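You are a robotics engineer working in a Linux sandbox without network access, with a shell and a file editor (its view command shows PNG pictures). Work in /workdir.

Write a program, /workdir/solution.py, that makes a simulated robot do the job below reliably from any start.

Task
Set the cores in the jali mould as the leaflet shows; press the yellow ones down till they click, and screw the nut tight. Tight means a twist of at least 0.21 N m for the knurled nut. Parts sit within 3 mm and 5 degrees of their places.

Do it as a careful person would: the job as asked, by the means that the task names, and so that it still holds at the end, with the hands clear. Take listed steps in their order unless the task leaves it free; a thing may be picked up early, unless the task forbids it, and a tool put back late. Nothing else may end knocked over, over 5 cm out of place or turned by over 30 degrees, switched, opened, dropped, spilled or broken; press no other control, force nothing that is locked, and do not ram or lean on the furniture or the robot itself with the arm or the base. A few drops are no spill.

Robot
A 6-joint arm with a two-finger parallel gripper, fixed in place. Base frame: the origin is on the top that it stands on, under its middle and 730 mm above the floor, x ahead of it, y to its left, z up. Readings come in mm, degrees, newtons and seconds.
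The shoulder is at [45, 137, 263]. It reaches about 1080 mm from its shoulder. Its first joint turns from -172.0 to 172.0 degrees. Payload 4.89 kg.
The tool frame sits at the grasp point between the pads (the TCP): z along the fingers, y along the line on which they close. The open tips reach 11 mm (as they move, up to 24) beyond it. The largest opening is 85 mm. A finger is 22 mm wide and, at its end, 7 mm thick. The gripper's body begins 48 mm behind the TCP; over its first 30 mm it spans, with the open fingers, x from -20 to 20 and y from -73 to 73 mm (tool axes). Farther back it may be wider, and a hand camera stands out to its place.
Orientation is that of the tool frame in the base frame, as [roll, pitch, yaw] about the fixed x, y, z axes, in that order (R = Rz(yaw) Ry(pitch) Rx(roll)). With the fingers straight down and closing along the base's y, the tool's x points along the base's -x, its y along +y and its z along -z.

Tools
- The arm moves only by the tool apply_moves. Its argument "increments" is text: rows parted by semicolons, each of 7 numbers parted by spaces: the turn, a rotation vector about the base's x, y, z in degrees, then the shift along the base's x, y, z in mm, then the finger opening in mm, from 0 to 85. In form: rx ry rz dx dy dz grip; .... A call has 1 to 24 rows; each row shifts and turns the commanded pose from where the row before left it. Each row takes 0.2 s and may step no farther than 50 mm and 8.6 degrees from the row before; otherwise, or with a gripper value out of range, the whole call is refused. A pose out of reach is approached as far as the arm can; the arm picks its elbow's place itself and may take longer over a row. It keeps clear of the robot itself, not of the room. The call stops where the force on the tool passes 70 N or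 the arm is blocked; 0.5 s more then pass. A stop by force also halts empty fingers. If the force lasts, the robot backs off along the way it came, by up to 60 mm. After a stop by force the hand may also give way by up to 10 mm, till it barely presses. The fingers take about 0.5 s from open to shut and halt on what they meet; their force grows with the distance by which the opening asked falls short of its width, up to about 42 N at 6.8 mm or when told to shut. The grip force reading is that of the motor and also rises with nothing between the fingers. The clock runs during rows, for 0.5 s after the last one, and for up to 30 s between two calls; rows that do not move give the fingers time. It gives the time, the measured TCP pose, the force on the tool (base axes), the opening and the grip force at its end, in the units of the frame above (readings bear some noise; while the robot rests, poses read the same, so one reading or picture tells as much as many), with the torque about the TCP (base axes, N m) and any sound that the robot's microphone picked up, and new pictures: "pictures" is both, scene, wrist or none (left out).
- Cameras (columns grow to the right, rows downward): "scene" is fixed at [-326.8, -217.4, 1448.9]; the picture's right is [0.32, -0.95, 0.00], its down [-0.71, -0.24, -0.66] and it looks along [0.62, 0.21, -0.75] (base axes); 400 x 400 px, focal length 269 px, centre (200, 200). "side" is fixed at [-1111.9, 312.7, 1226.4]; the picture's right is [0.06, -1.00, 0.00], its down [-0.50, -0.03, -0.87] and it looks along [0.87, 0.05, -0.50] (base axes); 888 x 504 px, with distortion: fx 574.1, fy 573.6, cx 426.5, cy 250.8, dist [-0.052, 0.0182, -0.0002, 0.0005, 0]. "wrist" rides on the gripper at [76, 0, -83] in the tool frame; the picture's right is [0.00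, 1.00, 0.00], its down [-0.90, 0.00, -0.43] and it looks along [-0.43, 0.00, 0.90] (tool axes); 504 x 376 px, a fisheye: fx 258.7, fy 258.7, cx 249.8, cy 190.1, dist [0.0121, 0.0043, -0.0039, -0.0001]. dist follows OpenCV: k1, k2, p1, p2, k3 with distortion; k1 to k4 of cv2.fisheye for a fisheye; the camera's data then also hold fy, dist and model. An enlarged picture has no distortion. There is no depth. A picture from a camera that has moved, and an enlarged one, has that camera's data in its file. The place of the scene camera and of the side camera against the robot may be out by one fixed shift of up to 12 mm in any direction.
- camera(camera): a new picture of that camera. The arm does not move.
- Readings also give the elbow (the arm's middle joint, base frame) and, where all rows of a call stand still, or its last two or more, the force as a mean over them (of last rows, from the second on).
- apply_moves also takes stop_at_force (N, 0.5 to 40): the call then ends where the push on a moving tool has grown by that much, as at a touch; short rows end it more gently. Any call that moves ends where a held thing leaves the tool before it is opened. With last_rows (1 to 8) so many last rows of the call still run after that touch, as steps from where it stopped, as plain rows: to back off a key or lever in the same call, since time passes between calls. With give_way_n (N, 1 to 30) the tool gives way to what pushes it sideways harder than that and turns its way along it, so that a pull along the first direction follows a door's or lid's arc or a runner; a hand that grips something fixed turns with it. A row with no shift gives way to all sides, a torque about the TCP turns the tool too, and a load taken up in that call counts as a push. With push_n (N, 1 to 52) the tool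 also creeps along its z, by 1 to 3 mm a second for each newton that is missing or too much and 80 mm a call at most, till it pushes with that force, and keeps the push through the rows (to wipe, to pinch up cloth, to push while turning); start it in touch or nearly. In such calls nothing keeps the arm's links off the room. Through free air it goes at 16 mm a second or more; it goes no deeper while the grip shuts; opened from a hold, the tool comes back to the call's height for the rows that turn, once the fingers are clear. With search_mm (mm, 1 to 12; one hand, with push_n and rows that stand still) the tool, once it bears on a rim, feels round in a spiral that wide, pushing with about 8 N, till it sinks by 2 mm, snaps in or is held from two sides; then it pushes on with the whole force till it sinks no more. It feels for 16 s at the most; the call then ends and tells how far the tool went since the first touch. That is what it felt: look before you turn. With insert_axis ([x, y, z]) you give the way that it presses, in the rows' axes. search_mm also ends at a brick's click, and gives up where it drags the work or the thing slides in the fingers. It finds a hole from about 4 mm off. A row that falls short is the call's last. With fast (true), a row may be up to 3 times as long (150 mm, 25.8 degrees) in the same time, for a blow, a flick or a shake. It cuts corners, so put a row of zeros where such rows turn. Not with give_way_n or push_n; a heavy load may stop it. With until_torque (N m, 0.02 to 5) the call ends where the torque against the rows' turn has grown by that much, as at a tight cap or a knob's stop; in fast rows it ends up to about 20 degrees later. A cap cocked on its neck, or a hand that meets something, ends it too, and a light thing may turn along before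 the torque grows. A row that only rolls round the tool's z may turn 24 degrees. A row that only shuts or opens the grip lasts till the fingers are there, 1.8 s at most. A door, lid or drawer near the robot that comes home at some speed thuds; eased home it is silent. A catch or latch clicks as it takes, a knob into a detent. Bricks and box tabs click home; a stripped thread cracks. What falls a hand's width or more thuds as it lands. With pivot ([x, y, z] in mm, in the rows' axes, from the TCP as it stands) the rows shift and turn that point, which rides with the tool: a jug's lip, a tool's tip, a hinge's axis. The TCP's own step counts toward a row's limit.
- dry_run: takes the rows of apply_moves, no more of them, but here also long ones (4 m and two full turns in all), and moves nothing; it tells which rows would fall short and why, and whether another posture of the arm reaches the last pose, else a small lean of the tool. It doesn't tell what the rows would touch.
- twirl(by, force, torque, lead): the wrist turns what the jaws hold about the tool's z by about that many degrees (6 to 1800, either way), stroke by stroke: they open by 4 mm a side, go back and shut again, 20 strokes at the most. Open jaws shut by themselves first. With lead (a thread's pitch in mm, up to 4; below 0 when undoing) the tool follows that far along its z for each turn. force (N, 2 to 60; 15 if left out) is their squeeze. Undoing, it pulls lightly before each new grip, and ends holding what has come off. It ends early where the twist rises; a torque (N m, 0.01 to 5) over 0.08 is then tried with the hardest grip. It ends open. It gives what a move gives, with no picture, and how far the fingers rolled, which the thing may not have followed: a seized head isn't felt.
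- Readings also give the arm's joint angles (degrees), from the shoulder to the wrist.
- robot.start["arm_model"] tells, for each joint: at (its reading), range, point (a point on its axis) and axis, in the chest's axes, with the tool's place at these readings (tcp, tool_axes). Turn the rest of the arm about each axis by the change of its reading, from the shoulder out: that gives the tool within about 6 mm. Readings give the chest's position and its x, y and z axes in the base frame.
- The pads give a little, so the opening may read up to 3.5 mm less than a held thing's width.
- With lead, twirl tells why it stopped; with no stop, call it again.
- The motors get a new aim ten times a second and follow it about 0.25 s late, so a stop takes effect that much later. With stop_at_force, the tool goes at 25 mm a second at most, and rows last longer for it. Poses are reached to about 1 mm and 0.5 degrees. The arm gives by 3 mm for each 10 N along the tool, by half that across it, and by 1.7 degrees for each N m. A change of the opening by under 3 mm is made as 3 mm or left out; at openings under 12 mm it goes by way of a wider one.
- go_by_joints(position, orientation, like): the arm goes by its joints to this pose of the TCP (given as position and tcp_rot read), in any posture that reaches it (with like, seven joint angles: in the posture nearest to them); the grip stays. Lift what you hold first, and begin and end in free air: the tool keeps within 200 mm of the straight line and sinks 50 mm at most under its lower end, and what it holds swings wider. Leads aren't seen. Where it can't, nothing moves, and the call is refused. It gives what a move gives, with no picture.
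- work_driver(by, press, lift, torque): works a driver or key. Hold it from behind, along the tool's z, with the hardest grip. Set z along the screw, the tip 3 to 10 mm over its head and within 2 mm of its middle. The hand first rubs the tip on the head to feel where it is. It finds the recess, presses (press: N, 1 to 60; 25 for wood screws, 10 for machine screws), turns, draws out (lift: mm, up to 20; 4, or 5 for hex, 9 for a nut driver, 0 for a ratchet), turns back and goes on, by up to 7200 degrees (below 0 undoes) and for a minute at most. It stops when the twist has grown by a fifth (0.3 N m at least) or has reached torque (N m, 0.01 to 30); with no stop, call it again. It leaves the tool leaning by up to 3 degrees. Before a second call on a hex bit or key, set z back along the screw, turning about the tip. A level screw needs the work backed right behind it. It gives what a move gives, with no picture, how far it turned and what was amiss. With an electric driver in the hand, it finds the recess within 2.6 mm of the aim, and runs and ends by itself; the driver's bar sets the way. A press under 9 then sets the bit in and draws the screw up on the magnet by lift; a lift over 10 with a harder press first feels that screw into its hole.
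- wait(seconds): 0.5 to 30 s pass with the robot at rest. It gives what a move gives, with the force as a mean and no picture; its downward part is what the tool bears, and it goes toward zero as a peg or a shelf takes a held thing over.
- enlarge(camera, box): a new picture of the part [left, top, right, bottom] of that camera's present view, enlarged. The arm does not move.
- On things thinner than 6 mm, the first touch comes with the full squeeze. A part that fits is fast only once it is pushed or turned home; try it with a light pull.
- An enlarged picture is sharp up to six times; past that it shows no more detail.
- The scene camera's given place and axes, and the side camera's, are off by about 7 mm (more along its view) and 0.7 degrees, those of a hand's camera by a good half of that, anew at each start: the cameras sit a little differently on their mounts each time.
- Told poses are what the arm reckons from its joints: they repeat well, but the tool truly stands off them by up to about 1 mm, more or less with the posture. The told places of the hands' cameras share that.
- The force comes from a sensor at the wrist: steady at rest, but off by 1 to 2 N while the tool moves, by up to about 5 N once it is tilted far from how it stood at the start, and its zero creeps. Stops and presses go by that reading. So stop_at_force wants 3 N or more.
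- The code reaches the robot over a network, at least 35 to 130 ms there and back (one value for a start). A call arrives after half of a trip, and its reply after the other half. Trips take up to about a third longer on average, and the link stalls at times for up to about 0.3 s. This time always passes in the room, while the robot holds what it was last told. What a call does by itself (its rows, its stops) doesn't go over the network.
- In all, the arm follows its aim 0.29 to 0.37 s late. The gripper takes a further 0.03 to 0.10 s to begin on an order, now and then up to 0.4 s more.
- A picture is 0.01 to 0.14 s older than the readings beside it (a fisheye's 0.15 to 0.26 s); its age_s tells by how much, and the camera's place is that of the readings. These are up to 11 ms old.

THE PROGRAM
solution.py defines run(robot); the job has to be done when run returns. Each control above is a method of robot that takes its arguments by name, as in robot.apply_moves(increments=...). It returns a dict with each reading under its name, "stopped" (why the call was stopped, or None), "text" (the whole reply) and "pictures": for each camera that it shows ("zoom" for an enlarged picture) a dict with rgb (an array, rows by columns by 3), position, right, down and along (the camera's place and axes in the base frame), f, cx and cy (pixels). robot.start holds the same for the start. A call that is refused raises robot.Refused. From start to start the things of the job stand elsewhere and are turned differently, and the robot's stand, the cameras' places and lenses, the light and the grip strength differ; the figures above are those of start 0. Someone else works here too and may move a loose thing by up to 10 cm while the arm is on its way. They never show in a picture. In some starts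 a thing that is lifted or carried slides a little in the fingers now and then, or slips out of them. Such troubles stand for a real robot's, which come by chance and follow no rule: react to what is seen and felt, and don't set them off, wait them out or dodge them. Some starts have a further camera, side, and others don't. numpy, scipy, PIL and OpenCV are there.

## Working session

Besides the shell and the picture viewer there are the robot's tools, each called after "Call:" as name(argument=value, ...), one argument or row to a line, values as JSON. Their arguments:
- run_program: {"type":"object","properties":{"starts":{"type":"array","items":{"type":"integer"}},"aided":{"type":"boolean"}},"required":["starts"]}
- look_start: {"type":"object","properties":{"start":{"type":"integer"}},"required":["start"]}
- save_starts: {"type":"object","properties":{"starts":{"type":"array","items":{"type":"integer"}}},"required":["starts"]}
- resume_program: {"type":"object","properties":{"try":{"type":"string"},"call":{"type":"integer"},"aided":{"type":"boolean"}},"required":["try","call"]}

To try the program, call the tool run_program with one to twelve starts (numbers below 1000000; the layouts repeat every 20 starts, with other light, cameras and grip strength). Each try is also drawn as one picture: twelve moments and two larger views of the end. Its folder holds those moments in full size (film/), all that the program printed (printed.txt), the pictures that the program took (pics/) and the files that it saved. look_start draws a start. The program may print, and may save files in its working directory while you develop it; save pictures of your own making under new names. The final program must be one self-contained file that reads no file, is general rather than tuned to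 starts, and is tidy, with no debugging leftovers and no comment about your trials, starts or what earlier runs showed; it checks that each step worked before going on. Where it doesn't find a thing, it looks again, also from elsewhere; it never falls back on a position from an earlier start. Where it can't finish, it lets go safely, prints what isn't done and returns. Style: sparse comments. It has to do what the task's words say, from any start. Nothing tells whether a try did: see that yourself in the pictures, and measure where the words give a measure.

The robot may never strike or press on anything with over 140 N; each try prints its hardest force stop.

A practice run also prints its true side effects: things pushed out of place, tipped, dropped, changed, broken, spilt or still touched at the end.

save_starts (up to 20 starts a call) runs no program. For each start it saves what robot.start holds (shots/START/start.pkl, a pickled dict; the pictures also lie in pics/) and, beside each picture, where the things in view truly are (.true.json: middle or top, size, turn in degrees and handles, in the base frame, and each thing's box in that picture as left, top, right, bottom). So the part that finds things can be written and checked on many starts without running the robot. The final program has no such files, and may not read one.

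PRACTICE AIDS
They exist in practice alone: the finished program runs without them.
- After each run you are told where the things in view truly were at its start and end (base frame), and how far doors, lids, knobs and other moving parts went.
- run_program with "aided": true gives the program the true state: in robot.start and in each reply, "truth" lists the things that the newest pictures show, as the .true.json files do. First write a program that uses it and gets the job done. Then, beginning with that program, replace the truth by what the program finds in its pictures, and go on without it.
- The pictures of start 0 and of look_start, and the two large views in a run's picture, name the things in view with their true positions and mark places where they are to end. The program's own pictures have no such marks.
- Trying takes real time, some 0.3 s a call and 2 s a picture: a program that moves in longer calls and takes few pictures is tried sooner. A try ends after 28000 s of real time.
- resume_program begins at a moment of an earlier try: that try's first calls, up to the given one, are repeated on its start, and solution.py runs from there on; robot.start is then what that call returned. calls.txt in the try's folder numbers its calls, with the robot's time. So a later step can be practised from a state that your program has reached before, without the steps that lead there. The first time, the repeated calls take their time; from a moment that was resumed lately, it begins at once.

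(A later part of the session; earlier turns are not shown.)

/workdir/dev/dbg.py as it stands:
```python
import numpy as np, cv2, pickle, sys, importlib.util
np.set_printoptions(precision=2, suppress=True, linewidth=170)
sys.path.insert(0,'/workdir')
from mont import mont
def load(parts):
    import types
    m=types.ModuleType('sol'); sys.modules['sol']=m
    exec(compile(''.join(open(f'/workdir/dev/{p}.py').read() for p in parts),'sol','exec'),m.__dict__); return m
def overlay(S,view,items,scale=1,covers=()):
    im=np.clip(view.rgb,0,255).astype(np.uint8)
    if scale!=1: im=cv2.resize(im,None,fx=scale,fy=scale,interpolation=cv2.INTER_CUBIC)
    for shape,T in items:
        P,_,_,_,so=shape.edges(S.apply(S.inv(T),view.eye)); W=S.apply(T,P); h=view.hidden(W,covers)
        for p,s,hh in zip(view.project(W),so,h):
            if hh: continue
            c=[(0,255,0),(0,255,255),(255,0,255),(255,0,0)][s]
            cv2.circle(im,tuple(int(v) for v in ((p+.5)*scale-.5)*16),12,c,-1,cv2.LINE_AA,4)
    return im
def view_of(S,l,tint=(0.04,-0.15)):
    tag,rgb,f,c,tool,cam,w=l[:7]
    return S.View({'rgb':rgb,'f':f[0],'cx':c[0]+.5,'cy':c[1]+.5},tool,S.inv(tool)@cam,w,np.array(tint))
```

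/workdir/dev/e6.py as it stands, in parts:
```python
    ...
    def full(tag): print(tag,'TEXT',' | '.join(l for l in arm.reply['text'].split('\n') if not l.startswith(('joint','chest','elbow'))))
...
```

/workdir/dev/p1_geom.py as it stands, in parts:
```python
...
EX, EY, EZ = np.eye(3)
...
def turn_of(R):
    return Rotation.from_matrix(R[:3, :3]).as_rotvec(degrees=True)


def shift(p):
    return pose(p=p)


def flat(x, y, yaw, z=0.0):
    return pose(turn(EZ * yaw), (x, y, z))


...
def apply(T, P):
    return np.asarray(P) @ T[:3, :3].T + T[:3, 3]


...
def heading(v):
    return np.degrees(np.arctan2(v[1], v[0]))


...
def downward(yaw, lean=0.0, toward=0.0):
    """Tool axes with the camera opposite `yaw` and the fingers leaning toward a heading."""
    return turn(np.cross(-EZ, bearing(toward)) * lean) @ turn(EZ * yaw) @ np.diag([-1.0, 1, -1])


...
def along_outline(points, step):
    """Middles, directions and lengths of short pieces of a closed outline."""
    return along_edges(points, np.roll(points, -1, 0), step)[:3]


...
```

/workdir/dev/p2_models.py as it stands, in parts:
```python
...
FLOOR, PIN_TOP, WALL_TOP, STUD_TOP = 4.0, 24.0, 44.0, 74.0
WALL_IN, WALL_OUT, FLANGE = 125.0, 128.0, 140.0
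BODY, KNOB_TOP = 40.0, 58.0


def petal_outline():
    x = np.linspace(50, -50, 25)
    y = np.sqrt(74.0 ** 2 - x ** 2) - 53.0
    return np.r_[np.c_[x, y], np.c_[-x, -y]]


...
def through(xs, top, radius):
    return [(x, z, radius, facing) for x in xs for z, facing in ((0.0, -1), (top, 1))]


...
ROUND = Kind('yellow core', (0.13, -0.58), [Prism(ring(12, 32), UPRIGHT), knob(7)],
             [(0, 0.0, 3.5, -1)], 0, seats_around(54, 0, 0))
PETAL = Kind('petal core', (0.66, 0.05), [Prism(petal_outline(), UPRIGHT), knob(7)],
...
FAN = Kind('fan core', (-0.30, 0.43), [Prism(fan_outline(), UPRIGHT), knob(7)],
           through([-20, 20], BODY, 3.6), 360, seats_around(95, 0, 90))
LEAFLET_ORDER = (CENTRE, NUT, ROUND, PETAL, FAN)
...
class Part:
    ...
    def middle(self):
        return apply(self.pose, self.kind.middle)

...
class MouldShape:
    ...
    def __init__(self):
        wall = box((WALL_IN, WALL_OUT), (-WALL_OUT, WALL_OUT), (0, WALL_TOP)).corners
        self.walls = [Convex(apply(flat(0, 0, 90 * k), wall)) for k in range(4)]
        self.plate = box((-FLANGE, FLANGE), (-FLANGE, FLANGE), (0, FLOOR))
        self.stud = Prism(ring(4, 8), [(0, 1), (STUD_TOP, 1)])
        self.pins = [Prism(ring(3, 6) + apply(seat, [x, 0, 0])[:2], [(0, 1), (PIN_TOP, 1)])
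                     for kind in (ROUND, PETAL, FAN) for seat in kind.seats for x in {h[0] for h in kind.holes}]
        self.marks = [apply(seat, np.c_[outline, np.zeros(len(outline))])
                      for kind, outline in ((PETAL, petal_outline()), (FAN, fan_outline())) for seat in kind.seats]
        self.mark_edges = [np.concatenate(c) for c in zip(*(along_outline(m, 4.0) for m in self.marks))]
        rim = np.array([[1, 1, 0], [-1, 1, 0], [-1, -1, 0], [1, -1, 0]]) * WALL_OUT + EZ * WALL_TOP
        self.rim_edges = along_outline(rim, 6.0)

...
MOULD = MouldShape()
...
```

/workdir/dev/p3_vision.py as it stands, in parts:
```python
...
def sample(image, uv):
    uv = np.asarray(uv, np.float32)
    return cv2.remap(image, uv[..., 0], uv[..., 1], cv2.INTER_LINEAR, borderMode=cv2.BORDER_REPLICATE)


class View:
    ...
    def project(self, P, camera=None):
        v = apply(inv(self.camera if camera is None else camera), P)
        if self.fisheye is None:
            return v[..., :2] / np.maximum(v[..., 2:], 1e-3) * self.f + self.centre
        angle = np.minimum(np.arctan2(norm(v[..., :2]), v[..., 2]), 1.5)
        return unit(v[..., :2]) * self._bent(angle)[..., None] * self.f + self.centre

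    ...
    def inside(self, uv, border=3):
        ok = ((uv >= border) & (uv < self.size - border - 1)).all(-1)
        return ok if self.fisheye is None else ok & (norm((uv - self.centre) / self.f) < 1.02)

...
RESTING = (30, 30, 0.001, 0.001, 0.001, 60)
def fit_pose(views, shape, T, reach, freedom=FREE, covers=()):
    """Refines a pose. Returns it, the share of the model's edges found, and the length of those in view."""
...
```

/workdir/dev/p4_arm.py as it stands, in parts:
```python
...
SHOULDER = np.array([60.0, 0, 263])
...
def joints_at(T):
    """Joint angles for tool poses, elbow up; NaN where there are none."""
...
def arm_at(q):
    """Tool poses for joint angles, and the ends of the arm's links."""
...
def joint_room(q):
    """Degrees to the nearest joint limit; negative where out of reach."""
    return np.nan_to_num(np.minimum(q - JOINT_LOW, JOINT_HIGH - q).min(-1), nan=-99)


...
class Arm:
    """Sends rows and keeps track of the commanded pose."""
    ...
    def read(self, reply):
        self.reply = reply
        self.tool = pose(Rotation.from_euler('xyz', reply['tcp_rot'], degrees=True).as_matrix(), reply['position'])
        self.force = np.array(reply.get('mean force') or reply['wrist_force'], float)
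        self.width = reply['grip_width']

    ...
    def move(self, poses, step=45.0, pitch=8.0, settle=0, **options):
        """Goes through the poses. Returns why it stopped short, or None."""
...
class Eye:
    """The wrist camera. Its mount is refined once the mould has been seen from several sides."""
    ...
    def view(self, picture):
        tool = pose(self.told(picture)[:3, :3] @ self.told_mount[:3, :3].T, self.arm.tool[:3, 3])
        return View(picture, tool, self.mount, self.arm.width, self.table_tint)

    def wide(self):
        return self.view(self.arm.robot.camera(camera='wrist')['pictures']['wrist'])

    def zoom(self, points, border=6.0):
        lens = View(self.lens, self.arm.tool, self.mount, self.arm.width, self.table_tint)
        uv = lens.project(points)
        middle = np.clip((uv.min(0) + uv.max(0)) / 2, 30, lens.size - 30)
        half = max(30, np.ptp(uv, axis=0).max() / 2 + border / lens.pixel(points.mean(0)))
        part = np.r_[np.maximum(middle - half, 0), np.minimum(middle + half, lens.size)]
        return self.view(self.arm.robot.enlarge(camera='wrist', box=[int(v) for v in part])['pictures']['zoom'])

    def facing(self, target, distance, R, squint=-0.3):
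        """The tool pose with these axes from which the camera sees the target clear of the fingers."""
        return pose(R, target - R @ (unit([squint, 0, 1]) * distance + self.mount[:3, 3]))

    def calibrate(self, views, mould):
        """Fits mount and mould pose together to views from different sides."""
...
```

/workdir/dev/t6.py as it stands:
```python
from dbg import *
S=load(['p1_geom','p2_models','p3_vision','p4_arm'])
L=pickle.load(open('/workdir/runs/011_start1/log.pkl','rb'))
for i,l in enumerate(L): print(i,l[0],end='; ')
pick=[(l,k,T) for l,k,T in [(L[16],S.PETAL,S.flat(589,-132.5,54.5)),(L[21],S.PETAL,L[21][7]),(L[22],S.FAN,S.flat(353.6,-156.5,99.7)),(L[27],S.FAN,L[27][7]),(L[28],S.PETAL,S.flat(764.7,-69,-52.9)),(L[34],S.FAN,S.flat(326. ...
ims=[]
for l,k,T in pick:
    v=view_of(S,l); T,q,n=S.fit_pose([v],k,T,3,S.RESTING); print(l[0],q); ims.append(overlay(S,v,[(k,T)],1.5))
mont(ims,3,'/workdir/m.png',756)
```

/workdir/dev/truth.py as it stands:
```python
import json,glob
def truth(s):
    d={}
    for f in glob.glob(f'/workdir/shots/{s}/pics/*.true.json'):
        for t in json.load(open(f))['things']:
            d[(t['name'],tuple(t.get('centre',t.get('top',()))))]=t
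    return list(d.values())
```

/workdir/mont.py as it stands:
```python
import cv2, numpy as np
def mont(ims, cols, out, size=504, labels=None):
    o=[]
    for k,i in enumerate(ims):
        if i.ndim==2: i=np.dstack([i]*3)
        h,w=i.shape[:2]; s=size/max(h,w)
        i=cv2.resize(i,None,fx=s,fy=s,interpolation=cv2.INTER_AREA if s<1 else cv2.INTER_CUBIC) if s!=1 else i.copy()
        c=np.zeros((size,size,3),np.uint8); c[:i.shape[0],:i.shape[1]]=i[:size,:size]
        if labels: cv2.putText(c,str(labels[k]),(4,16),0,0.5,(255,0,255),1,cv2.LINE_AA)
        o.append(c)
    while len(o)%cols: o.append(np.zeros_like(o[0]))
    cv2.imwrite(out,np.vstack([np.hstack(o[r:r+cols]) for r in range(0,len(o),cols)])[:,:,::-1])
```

View /workdir/m.png

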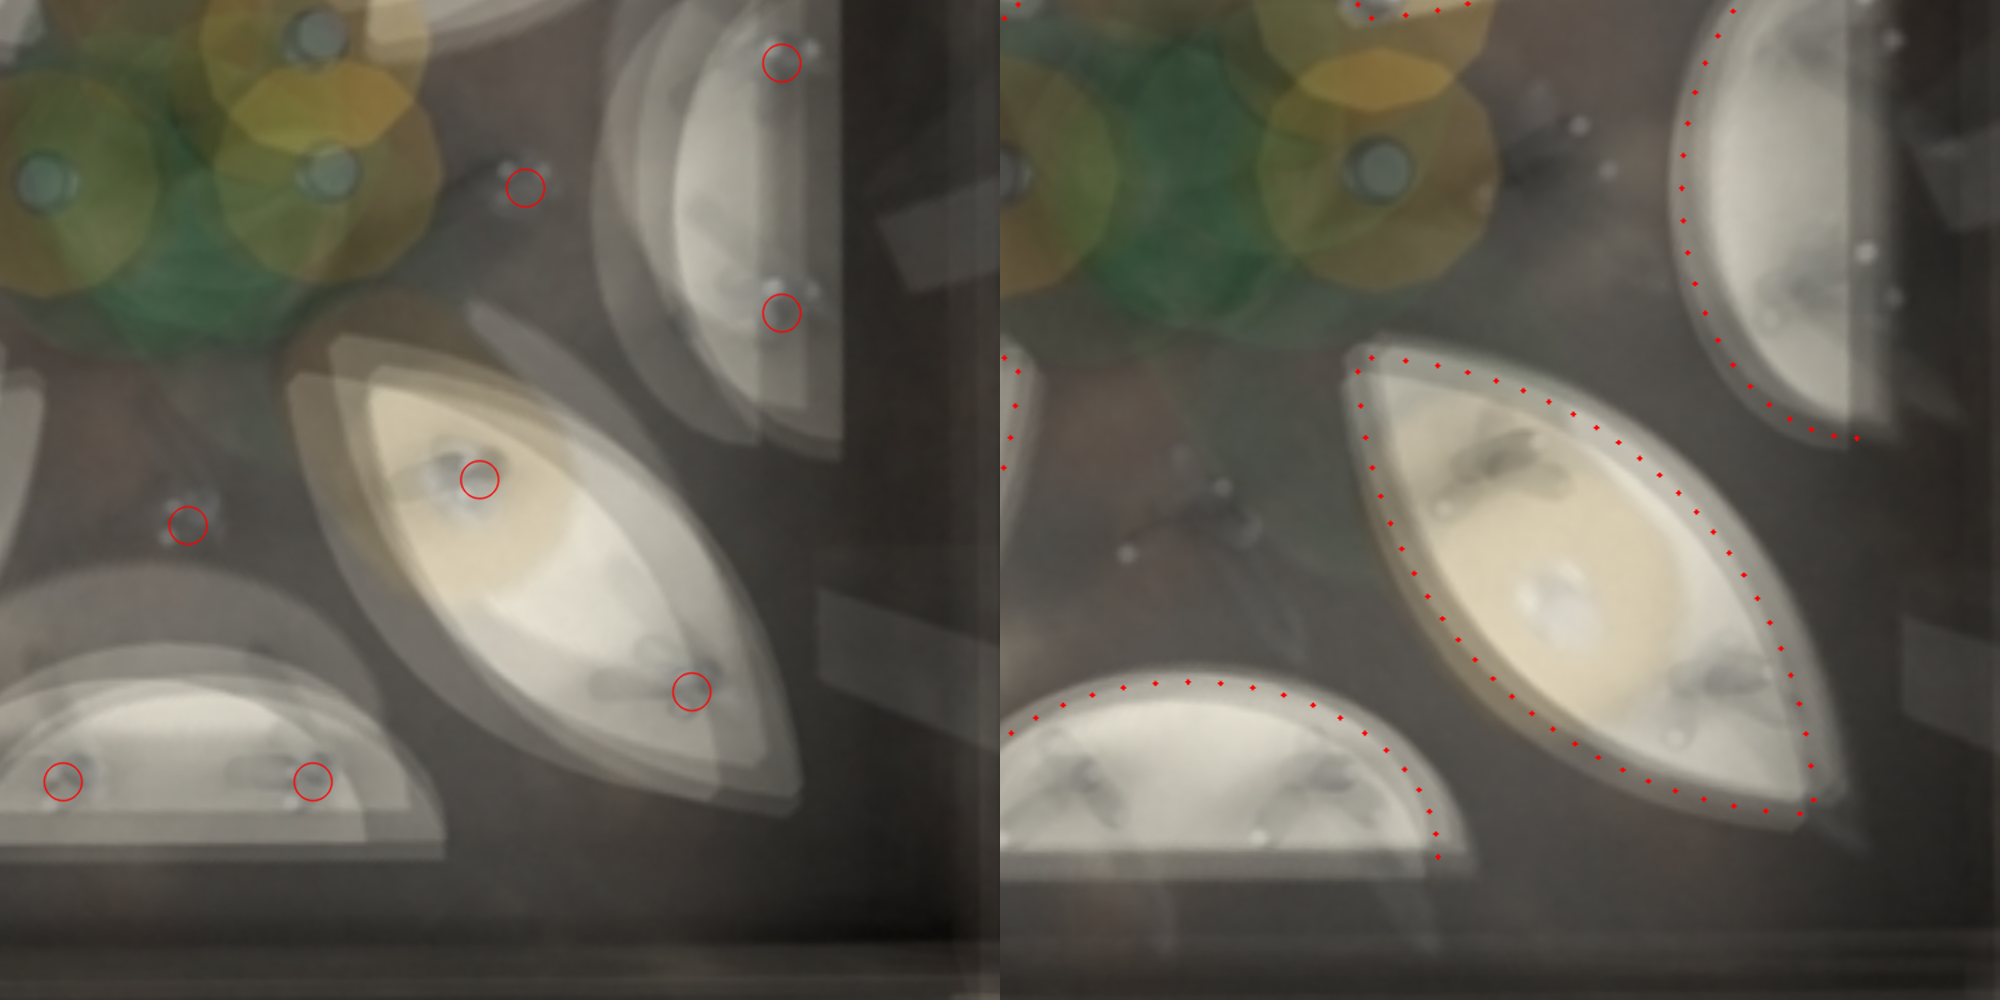

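```bash
cd /workdir && python3 - <<'E'
s=open('dev/p2_models.py').read()
s=s.replace("y = np.sqrt(74.0 ** 2 - x ** 2) - 53.0","y = 21 - 19.75 * (x / 50) ** 2")
s=s.replace("through([-20, 20], BODY, 3.6)","through([-19.2, 19.2], BODY, 3.6)")
open('dev/p2_models.py','w').write(s)
E
cat > dev/t7.py <<'E'
from dbg import *
S=load(['p1_geom','p2_models','p3_vision','p4_arm'])
L=pickle.load(open('/workdir/runs/008_start1/log.pkl','rb'))
def ortho(v,T,z,xs,ys):
    X,Y=np.meshgrid(xs,ys); P=S.apply(T,np.stack([X,Y,0*X+z],-1)); return S.sample(v.rgb,v.project(P))
class R: start=pickle.load(open('/workdir/shots/1/start.pkl','rb'))
eye=S.Eye(S.Arm(R)); V=[view_of(S,l) for l in L[:5]]
M=eye.calibrate(V,S.flat(550,-340,0)); print(M[:3,3],S.turn_of(M),eye.mount[:3,3],[S.fit_pose([v],S.MOULD,M,1)[1] for v in V])
xs=np.arange(-30,130,0.2)
f=lambda z: np.clip(np.mean([ortho(v,M@S.flat(0,0,a),z,xs,xs) for v in V for a in (0,90,180,270)],0),0,255).astype(np.uint8)
a,b=f(24),f(4)
for m in S.MOULD.marks:
    for p in m: cv2.circle(b,tuple(int(v) for v in (p[:2]+30)/0.2*16),20,(255,0,0),-1,cv2.LINE_AA,4)
for s in S.MOULD.pins: cv2.circle(a,tuple(int(v) for v in (s.middle[:2]+30)/0.2*16),12*16,(255,0,0),1,cv2.LINE_AA,4)
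mont([a,b],2,'/workdir/m.png',1000)
E
cd dev; python3 t7.py; python3 t6.py | tail -6;  python3 t7.py >/dev/null
```

```text
[ 550.24 -339.54    0.08] [-0.08  0.03  0.14] [ 77.42   0.35 -80.  ] [np.float64(0.9621396146592528), np.float64(0.9429997476455587), np.float64(0.958802655818135), np.float64(0.9236231190366578), np.float64(0.8958252762826838)]
0 cal; 1 cal; 2 cal; 3 cal; 4 cal; 5 yellow; 6 yellow shut; 7 yellow lifted; 8 stand; 9 stood after; 10 yellow up; 11 yellow2 shut; 12 yellow2 lifted; 13 yellow hover; 14 yellow mould; 15 yellow after; 16 petal core; 17 petal core shut; 18 petal core lifted; 19 petal core hover; 20 petal core mould; 21 petal core after; 22 fan core; 23 fan core shut; 24 fan core lifted; 25 fan core hover; 26 fan core mould; 27 fan core after; 28 petal core; 29 petal core shut; 30 petal core lifted; 31 petal core hover; 32 petal core mould; 33 petal core after; 34 fan core; 35 fan core shut; 36 fan core lifted; 37 fan core hover; 38 fan core mould; 39 fan core after; 40 end; petal core 0.9741158477355705
petal core after 0.9695690861305605
fan core 0.9668492344952146
fan core after 0.9806033545748869
petal core 0.9884047482581392
fan core 0.9651053250641786
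```

View /workdir/m.png

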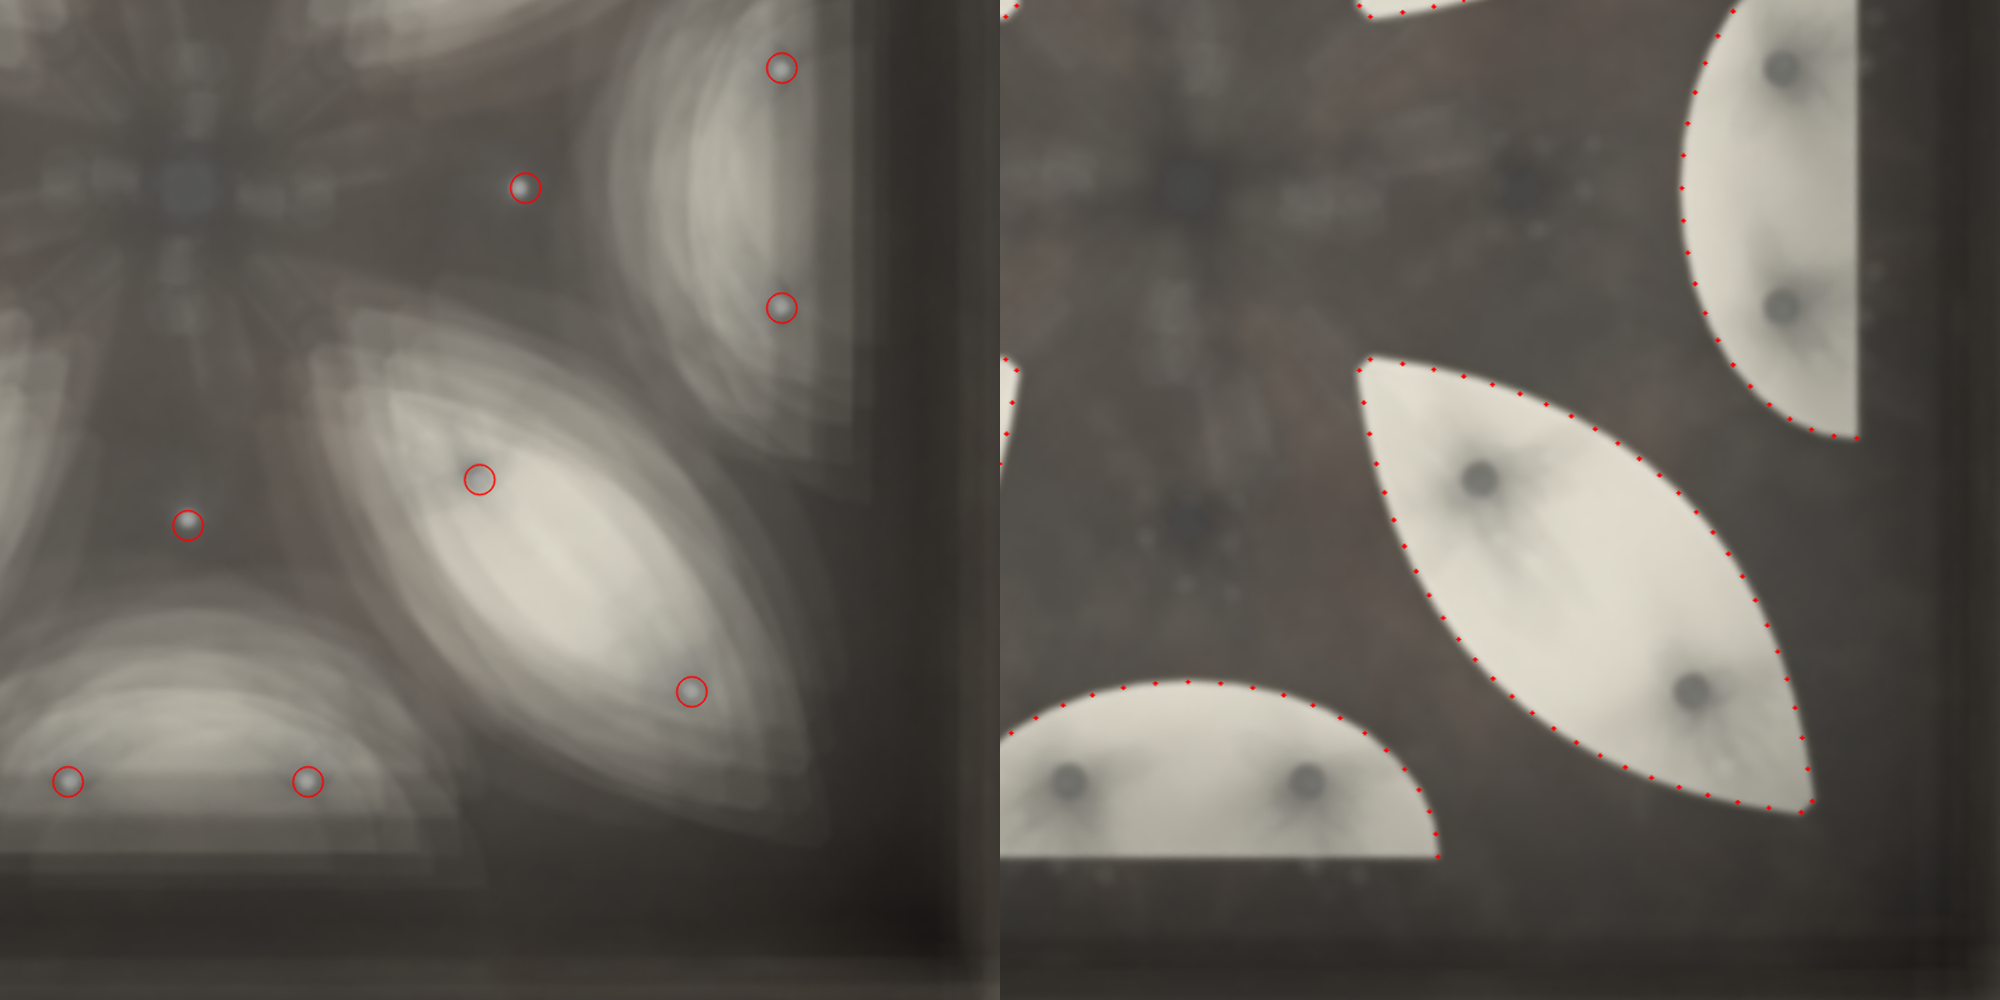

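```bash
cd /workdir && sed -i 's/seats_around(54, 0, 0)/seats_around(53, 0, 0)/' dev/p2_models.py && cat > dev/p5_find.py <<'E'


# ---------------------------------------------------------------- finding things

class Chart:
    """A picture laid onto a level square above the table."""

    def __init__(self, view, middle, half, step, height):
        self.view, self.step, self.height = view, step, height
        self.corner = np.asarray(middle[:2]) - half
        x, y = np.meshgrid(*(c + np.arange(0, 2 * half, step) for c in self.corner))
        self.points = np.stack([x, y, np.full(x.shape, float(height))], -1)
        self.uv = view.project(self.points)
        self.valid = view.inside(self.uv)

    def of(self, image):
        return sample(image, self.uv)

    def cells(self, P):
        """Where points appear on the chart."""
        eye = self.view.eye
        return (eye[:2] + (P - eye)[:, :2] * (eye[2] - self.height) / np.maximum(eye[2] - P[:, 2:], 5)
                - self.corner) / self.step

    def covered(self, solids):
        out = np.zeros(self.valid.shape, np.uint8)
        for T, s in solids:
            outline = cv2.convexHull(np.round(self.cells(apply(T, s.corners)) * 8).astype(np.int32))
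            cv2.fillConvexPoly(out, outline, 1, shift=3)
        return out


def grown(mask, cells):
    size = 2 * int(round(cells)) + 1
    return cv2.dilate(mask.astype(np.uint8), cv2.getStructuringElement(cv2.MORPH_ELLIPSE, (size, size)))


def mould_guesses(view, taken=()):
    """Likely poses of the mould, best first; `taken` are the marks that cores cover."""
    chart = Chart(view, view.eye, 810, 3.0, FLOOR)
    grey = np.log(chart.of(view.grey) + 10)
    grey[~chart.valid] = np.median(grey[chart.valid])
    guesses = []
    for yaw in np.arange(0, 360 if taken else 90, 6):
        pattern, weight = np.zeros((2, 141, 141), np.float32)

        def paint(image, outline, value):
            cells = apply(flat(0, 0, yaw), outline)[:, :2] / chart.step + 70
            cv2.fillConvexPoly(image, np.round(cells * 8).astype(np.int32), value, shift=3)

        paint(weight, SQUARE * (FLANGE + 9), 1)
        pattern += weight
        paint(pattern, SQUARE * FLANGE, 0)
        for k, mark in enumerate(MOULD.marks):
            paint(*((weight, mark, 0) if k in taken else (pattern, mark, 1)))
        score = np.nan_to_num(cv2.matchTemplate(grey, pattern, cv2.TM_CCOEFF_NORMED, mask=weight), posinf=0, neginf=0)
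        row, column = np.unravel_index(np.where(score < 1, score, 0).argmax(), score.shape)
        guesses.append((score[row, column], flat(*chart.points[row + 70, column + 70, :2], yaw)))
    return [T for _, T in sorted(guesses, key=lambda g: -g[0])]
E
python3 - <<'E'
s=open('/workdir/dev/p2_models.py').read()
s=s.replace("BODY, KNOB_TOP = 40.0, 58.0\n","BODY, KNOB_TOP = 40.0, 58.0\nSQUARE = np.array([[1, 1, 0], [-1, 1, 0], [-1, -1, 0], [1, -1, 0]])\n")
s=s.replace("rim = np.array([[1, 1, 0], [-1, 1, 0], [-1, -1, 0], [1, -1, 0]]) * WALL_OUT + EZ * WALL_TOP\n        self.rim_edges = along_outline(rim, 6.0)","self.rim_edges = along_outline(SQUARE * WALL_OUT + EZ * WALL_TOP, 6.0)")
open('/workdir/dev/p2_models.py','w').write(s)
E
cat > dev/t8.py <<'E'
from dbg import *
import time
from truth import truth
S=load(['p1_geom','p2_models','p3_vision','p4_arm','p5_find'])
ims=[]
for s in range(20):
    class R: start=pickle.load(open(f'/workdir/shots/{s}/start.pkl','rb'))
    eye=S.Eye(S.Arm(R)); v=eye.view(eye.lens); t=time.time(); G=S.mould_guesses(v); t=time.time()-t
    T,q,n=S.fit_pose([v],S.MOULD,G[0],10,S.RESTING)
    print(s,T[:3,3],round(S.turn_of(T)[2],1),round(q,2),round(n),round(t,2),[(t['centre'],t['yaw']) for t in truth(s) if t['name'][:3]=='jal'])
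    ims.append(overlay(S,v,[(S.MOULD,T)]))
mont(ims,4,'/workdir/m.png',504)
E
cd dev; python3 t8.py
```

```text
0 [ 500.14 -329.54   -0.  ] -0.7 0.77 329 0.42 []
1 [ 552.96 -341.79    0.  ] -0.2 0.63 1646 0.4 [([550.0, -340.0, 37.0], 180.0)]
2 [ 548.51 -333.86   -0.  ] 0.1 0.82 1615 0.46 [([550.0, -340.0, 37.0], 180.0)]
3 [ 506.43 -338.61    0.  ] -0.2 0.57 960 0.52 [([500.0, -340.0, 37.0], -180.0)]
4 [ 496.2 -282.3   -0. ] 0.2 0.49 1719 0.5 [([500.0, -290.0, 37.0], 180.0)]
5 [ 499.55 -341.47   -0.  ] 0.1 0.57 1689 0.47 [([500.0, -340.0, 37.0], 180.0)]
6 [ 504.58 -338.81    0.  ] 0.3 0.77 1583 0.5 [([500.0, -340.0, 37.0], 180.0)]
7 [ 553.02 -327.5    -0.  ] -0.0 0.51 1461 0.48 []
8 [ 554.86 -348.6     0.  ] 0.8 0.59 1451 0.49 [([550.0, -340.0, 37.0], 180.0)]
9 [ 500.43 -275.61    0.  ] 44.7 0.5 1689 0.5 [([502.0, -276.0, 37.0], 135.0)]
10 [ 596.33 -338.54    0.  ] -0.5 0.57 1678 0.49 [([600.0, -340.0, 37.0], 180.0)]
11 [ 260.88 -449.7    -0.  ] 0.2 0.93 1258 0.41 [([260.0, -450.0, 37.0], 90.0)]
12 [556.06 146.52   0.  ] 45.3 0.55 1581 0.39 [([559.0, 148.0, 37.0], -135.0)]
13 [ 605.08 -345.64    0.  ] -0.4 0.89 597 0.41 []
14 [ 556.75 -235.45    0.  ] -0.3 0.68 905 0.51 [([550.0, -240.0, 37.0], 180.0)]
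15 [ 499.37 -339.55    0.  ] -0.1 0.93 1578 0.53 [([500.0, -340.0, 37.0], 180.0)]
16 [ 604.81 -286.37    0.  ] 0.0 0.6 1624 0.5 [([600.0, -290.0, 37.0], 180.0)]
17 [ 454.88 -346.94    0.  ] 0.1 0.59 1388 0.48 [([450.0, -340.0, 37.0], 180.0)]
18 [ 498.06 -292.86   -0.  ] 0.3 0.43 1621 0.5 [([500.0, -290.0, 37.0], 180.0)]
19 [ 500.91 -293.74    0.  ] 0.0 0.89 1232 0.53 [([500.0, -290.0, 37.0], -180.0)]
```

View /workdir/m.png

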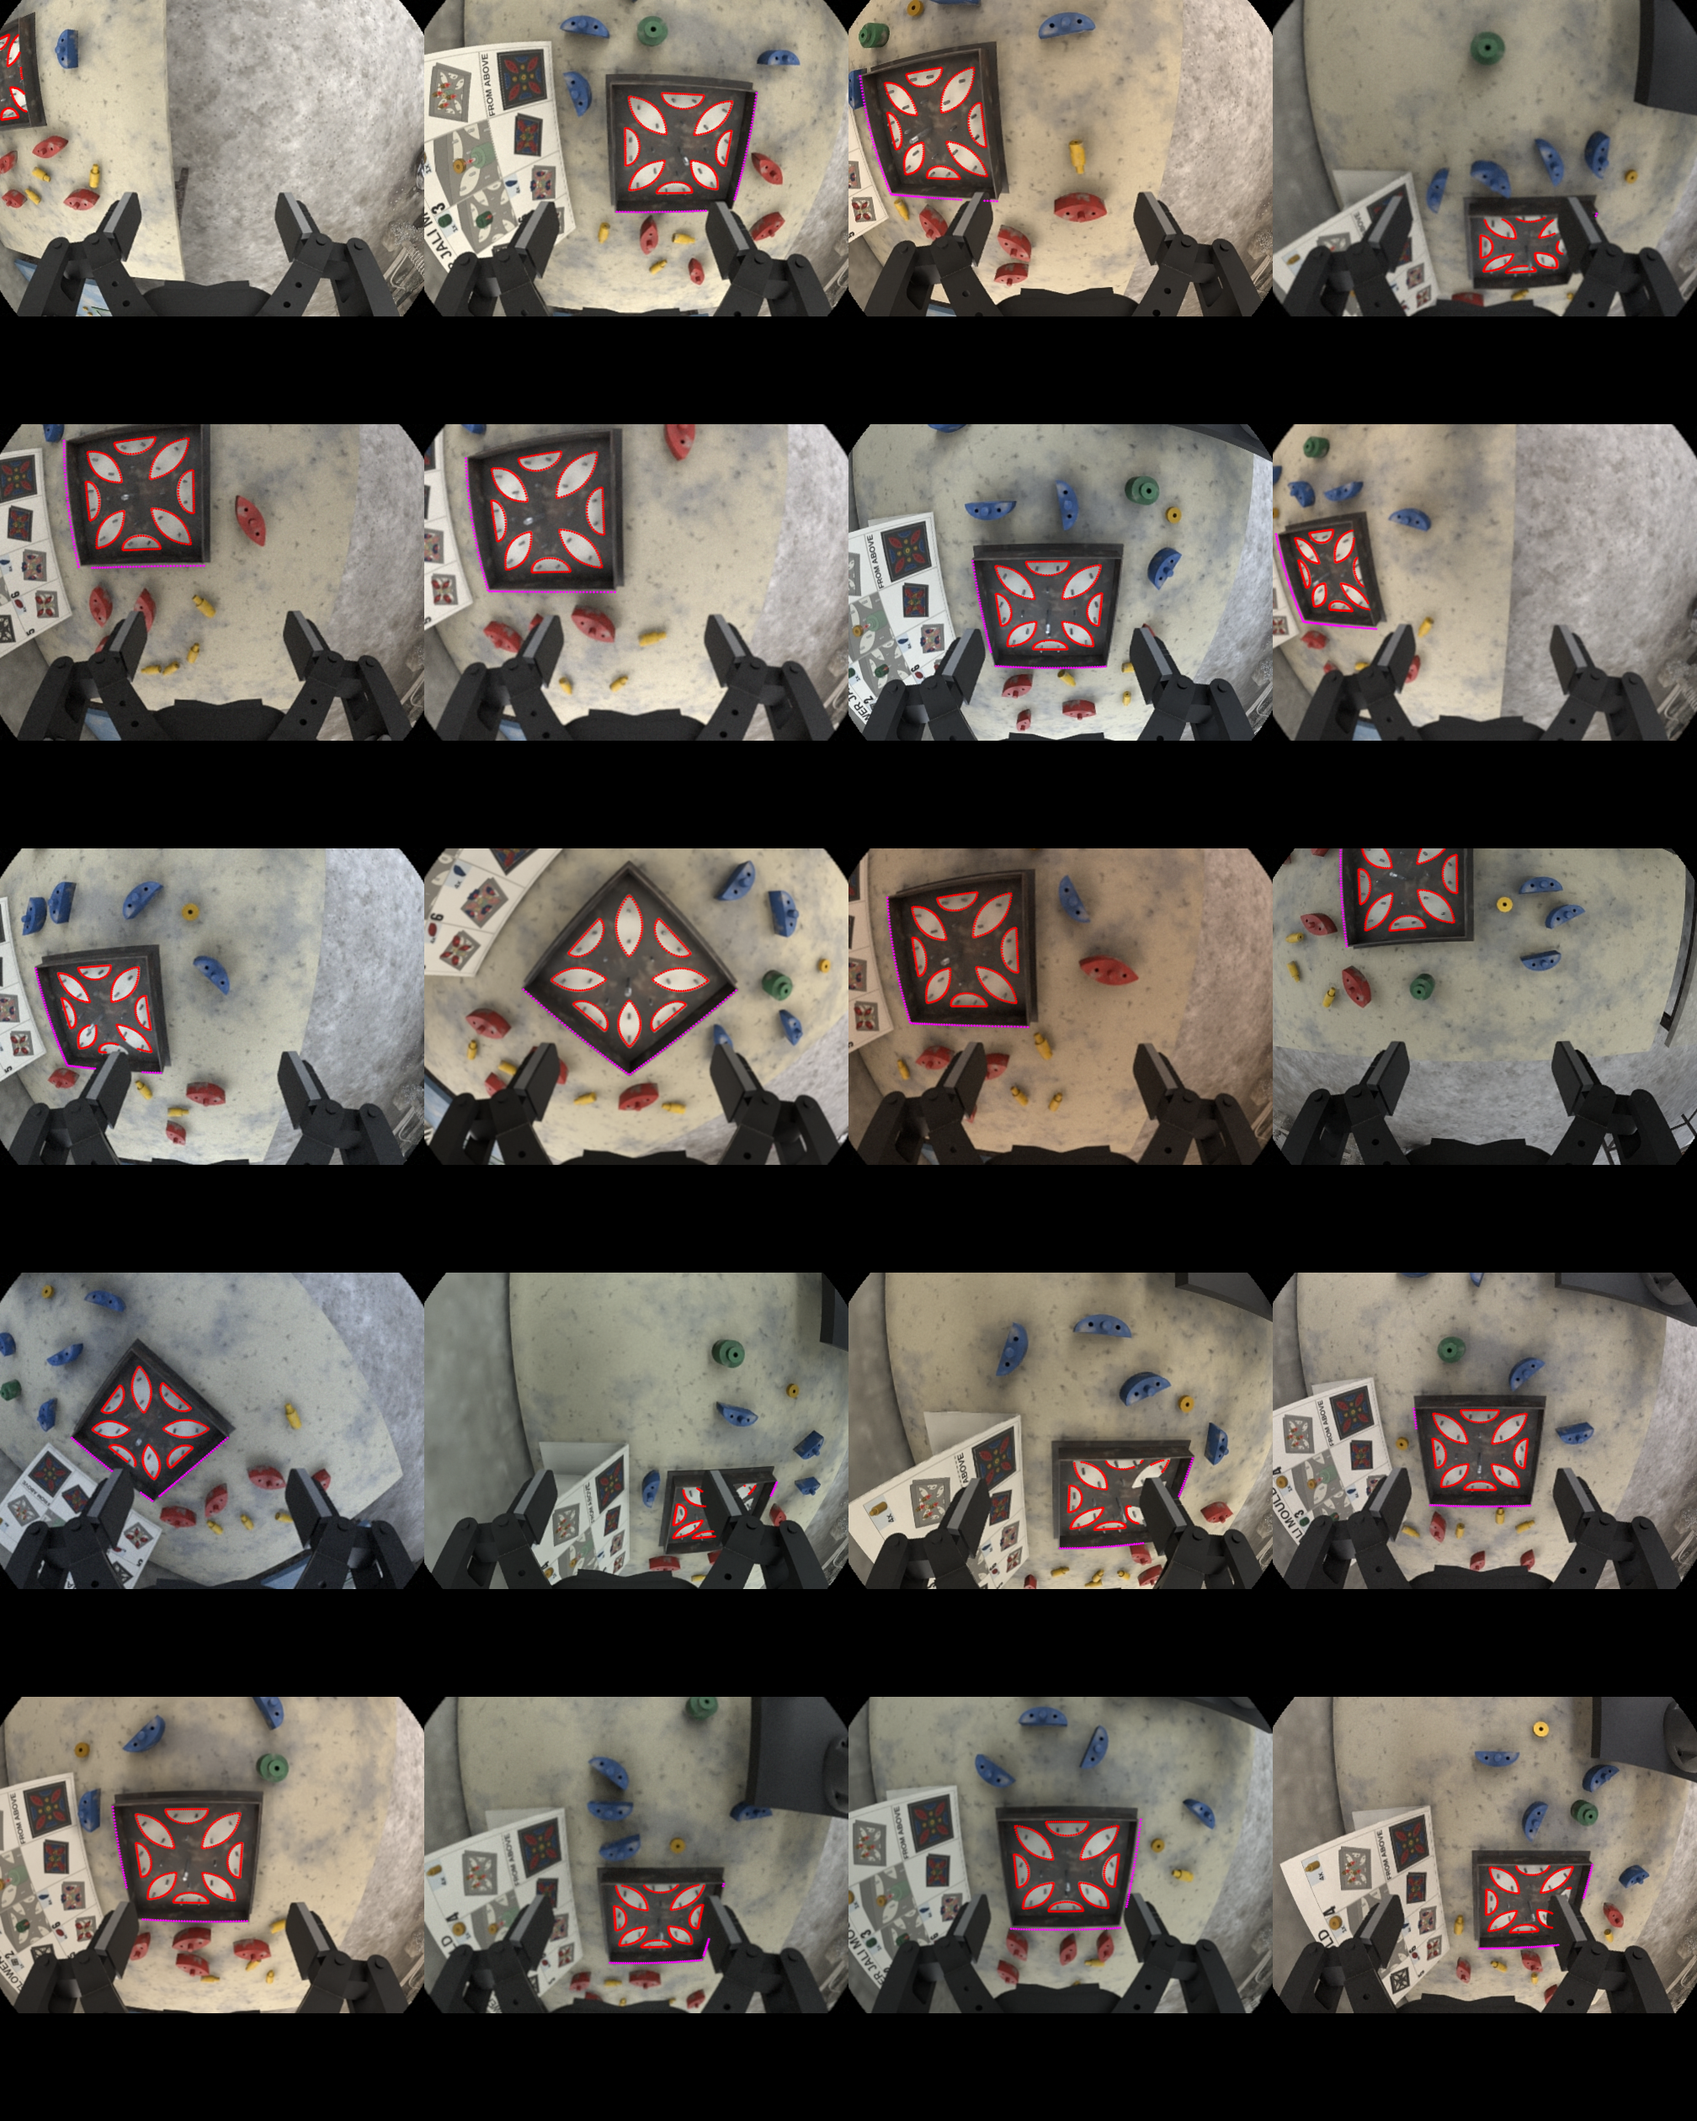

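```bash
cd /workdir && cat > dev/e7.py <<'E'

import pickle
np.set_printoptions(precision=2, suppress=True, linewidth=170)
def run(robot):
    arm=Arm(robot); eye=Eye(arm); log=[]
    def go(T,**k):
        qa,qb=joints_at(arm.aim),joints_at(T); n=int(np.ceil(np.abs(qa-qb).max()/6))+1
        assert joint_room(qb)>0,qb
        s=arm.move(list(arm_at(qa+(qb-qa)*np.linspace(0,1,n+1)[1:,None])[0]),**k)
        if s: print('STOP',s)
    def keep(tag,v): log.append((tag,v.rgb.astype(np.uint8),v.f,v.centre,v.tool,v.camera,arm.width,v.fisheye)); return v
    v=eye.view(eye.lens); M=fit_pose([v],MOULD,mould_guesses(v)[0],10,RESTING)[0]
    corners=apply(M,MOULD.plate.corners); V=[]; out=heading(M[:3,3]-SHOULDER); base=out-15
    arm.move([shift(EZ*max(0,370-arm.aim[2,3]))@arm.aim])
    try:
        for yaw,lean,d in [(-135,0,470),(-45,0,470),(45,0,470),(135,0,470),(110,25,300),(0,25,300),(-110,0,240)]:
            go(eye.facing(M[:3,3],d,downward(base+yaw,lean,out),-0.2),settle=3); V.append(keep('cal',eye.zoom(corners)))
            if d>400: keep('wide',eye.wide())
        M=eye.calibrate(V,M); print(M[:3,3],turn_of(M),eye.mount[:3,3],turn_of(eye.mount),[round(fit_pose([v],MOULD,M,1,(1e-3,)*6)[1],2) for v in V])
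    finally:
        pickle.dump((log,M,eye.mount),open('log.pkl','wb'))
E
cat dev/p1_geom.py dev/p2_models.py dev/p3_vision.py dev/p4_arm.py dev/p5_find.py dev/e7.py > solution.py
```

```text
(no output)
```

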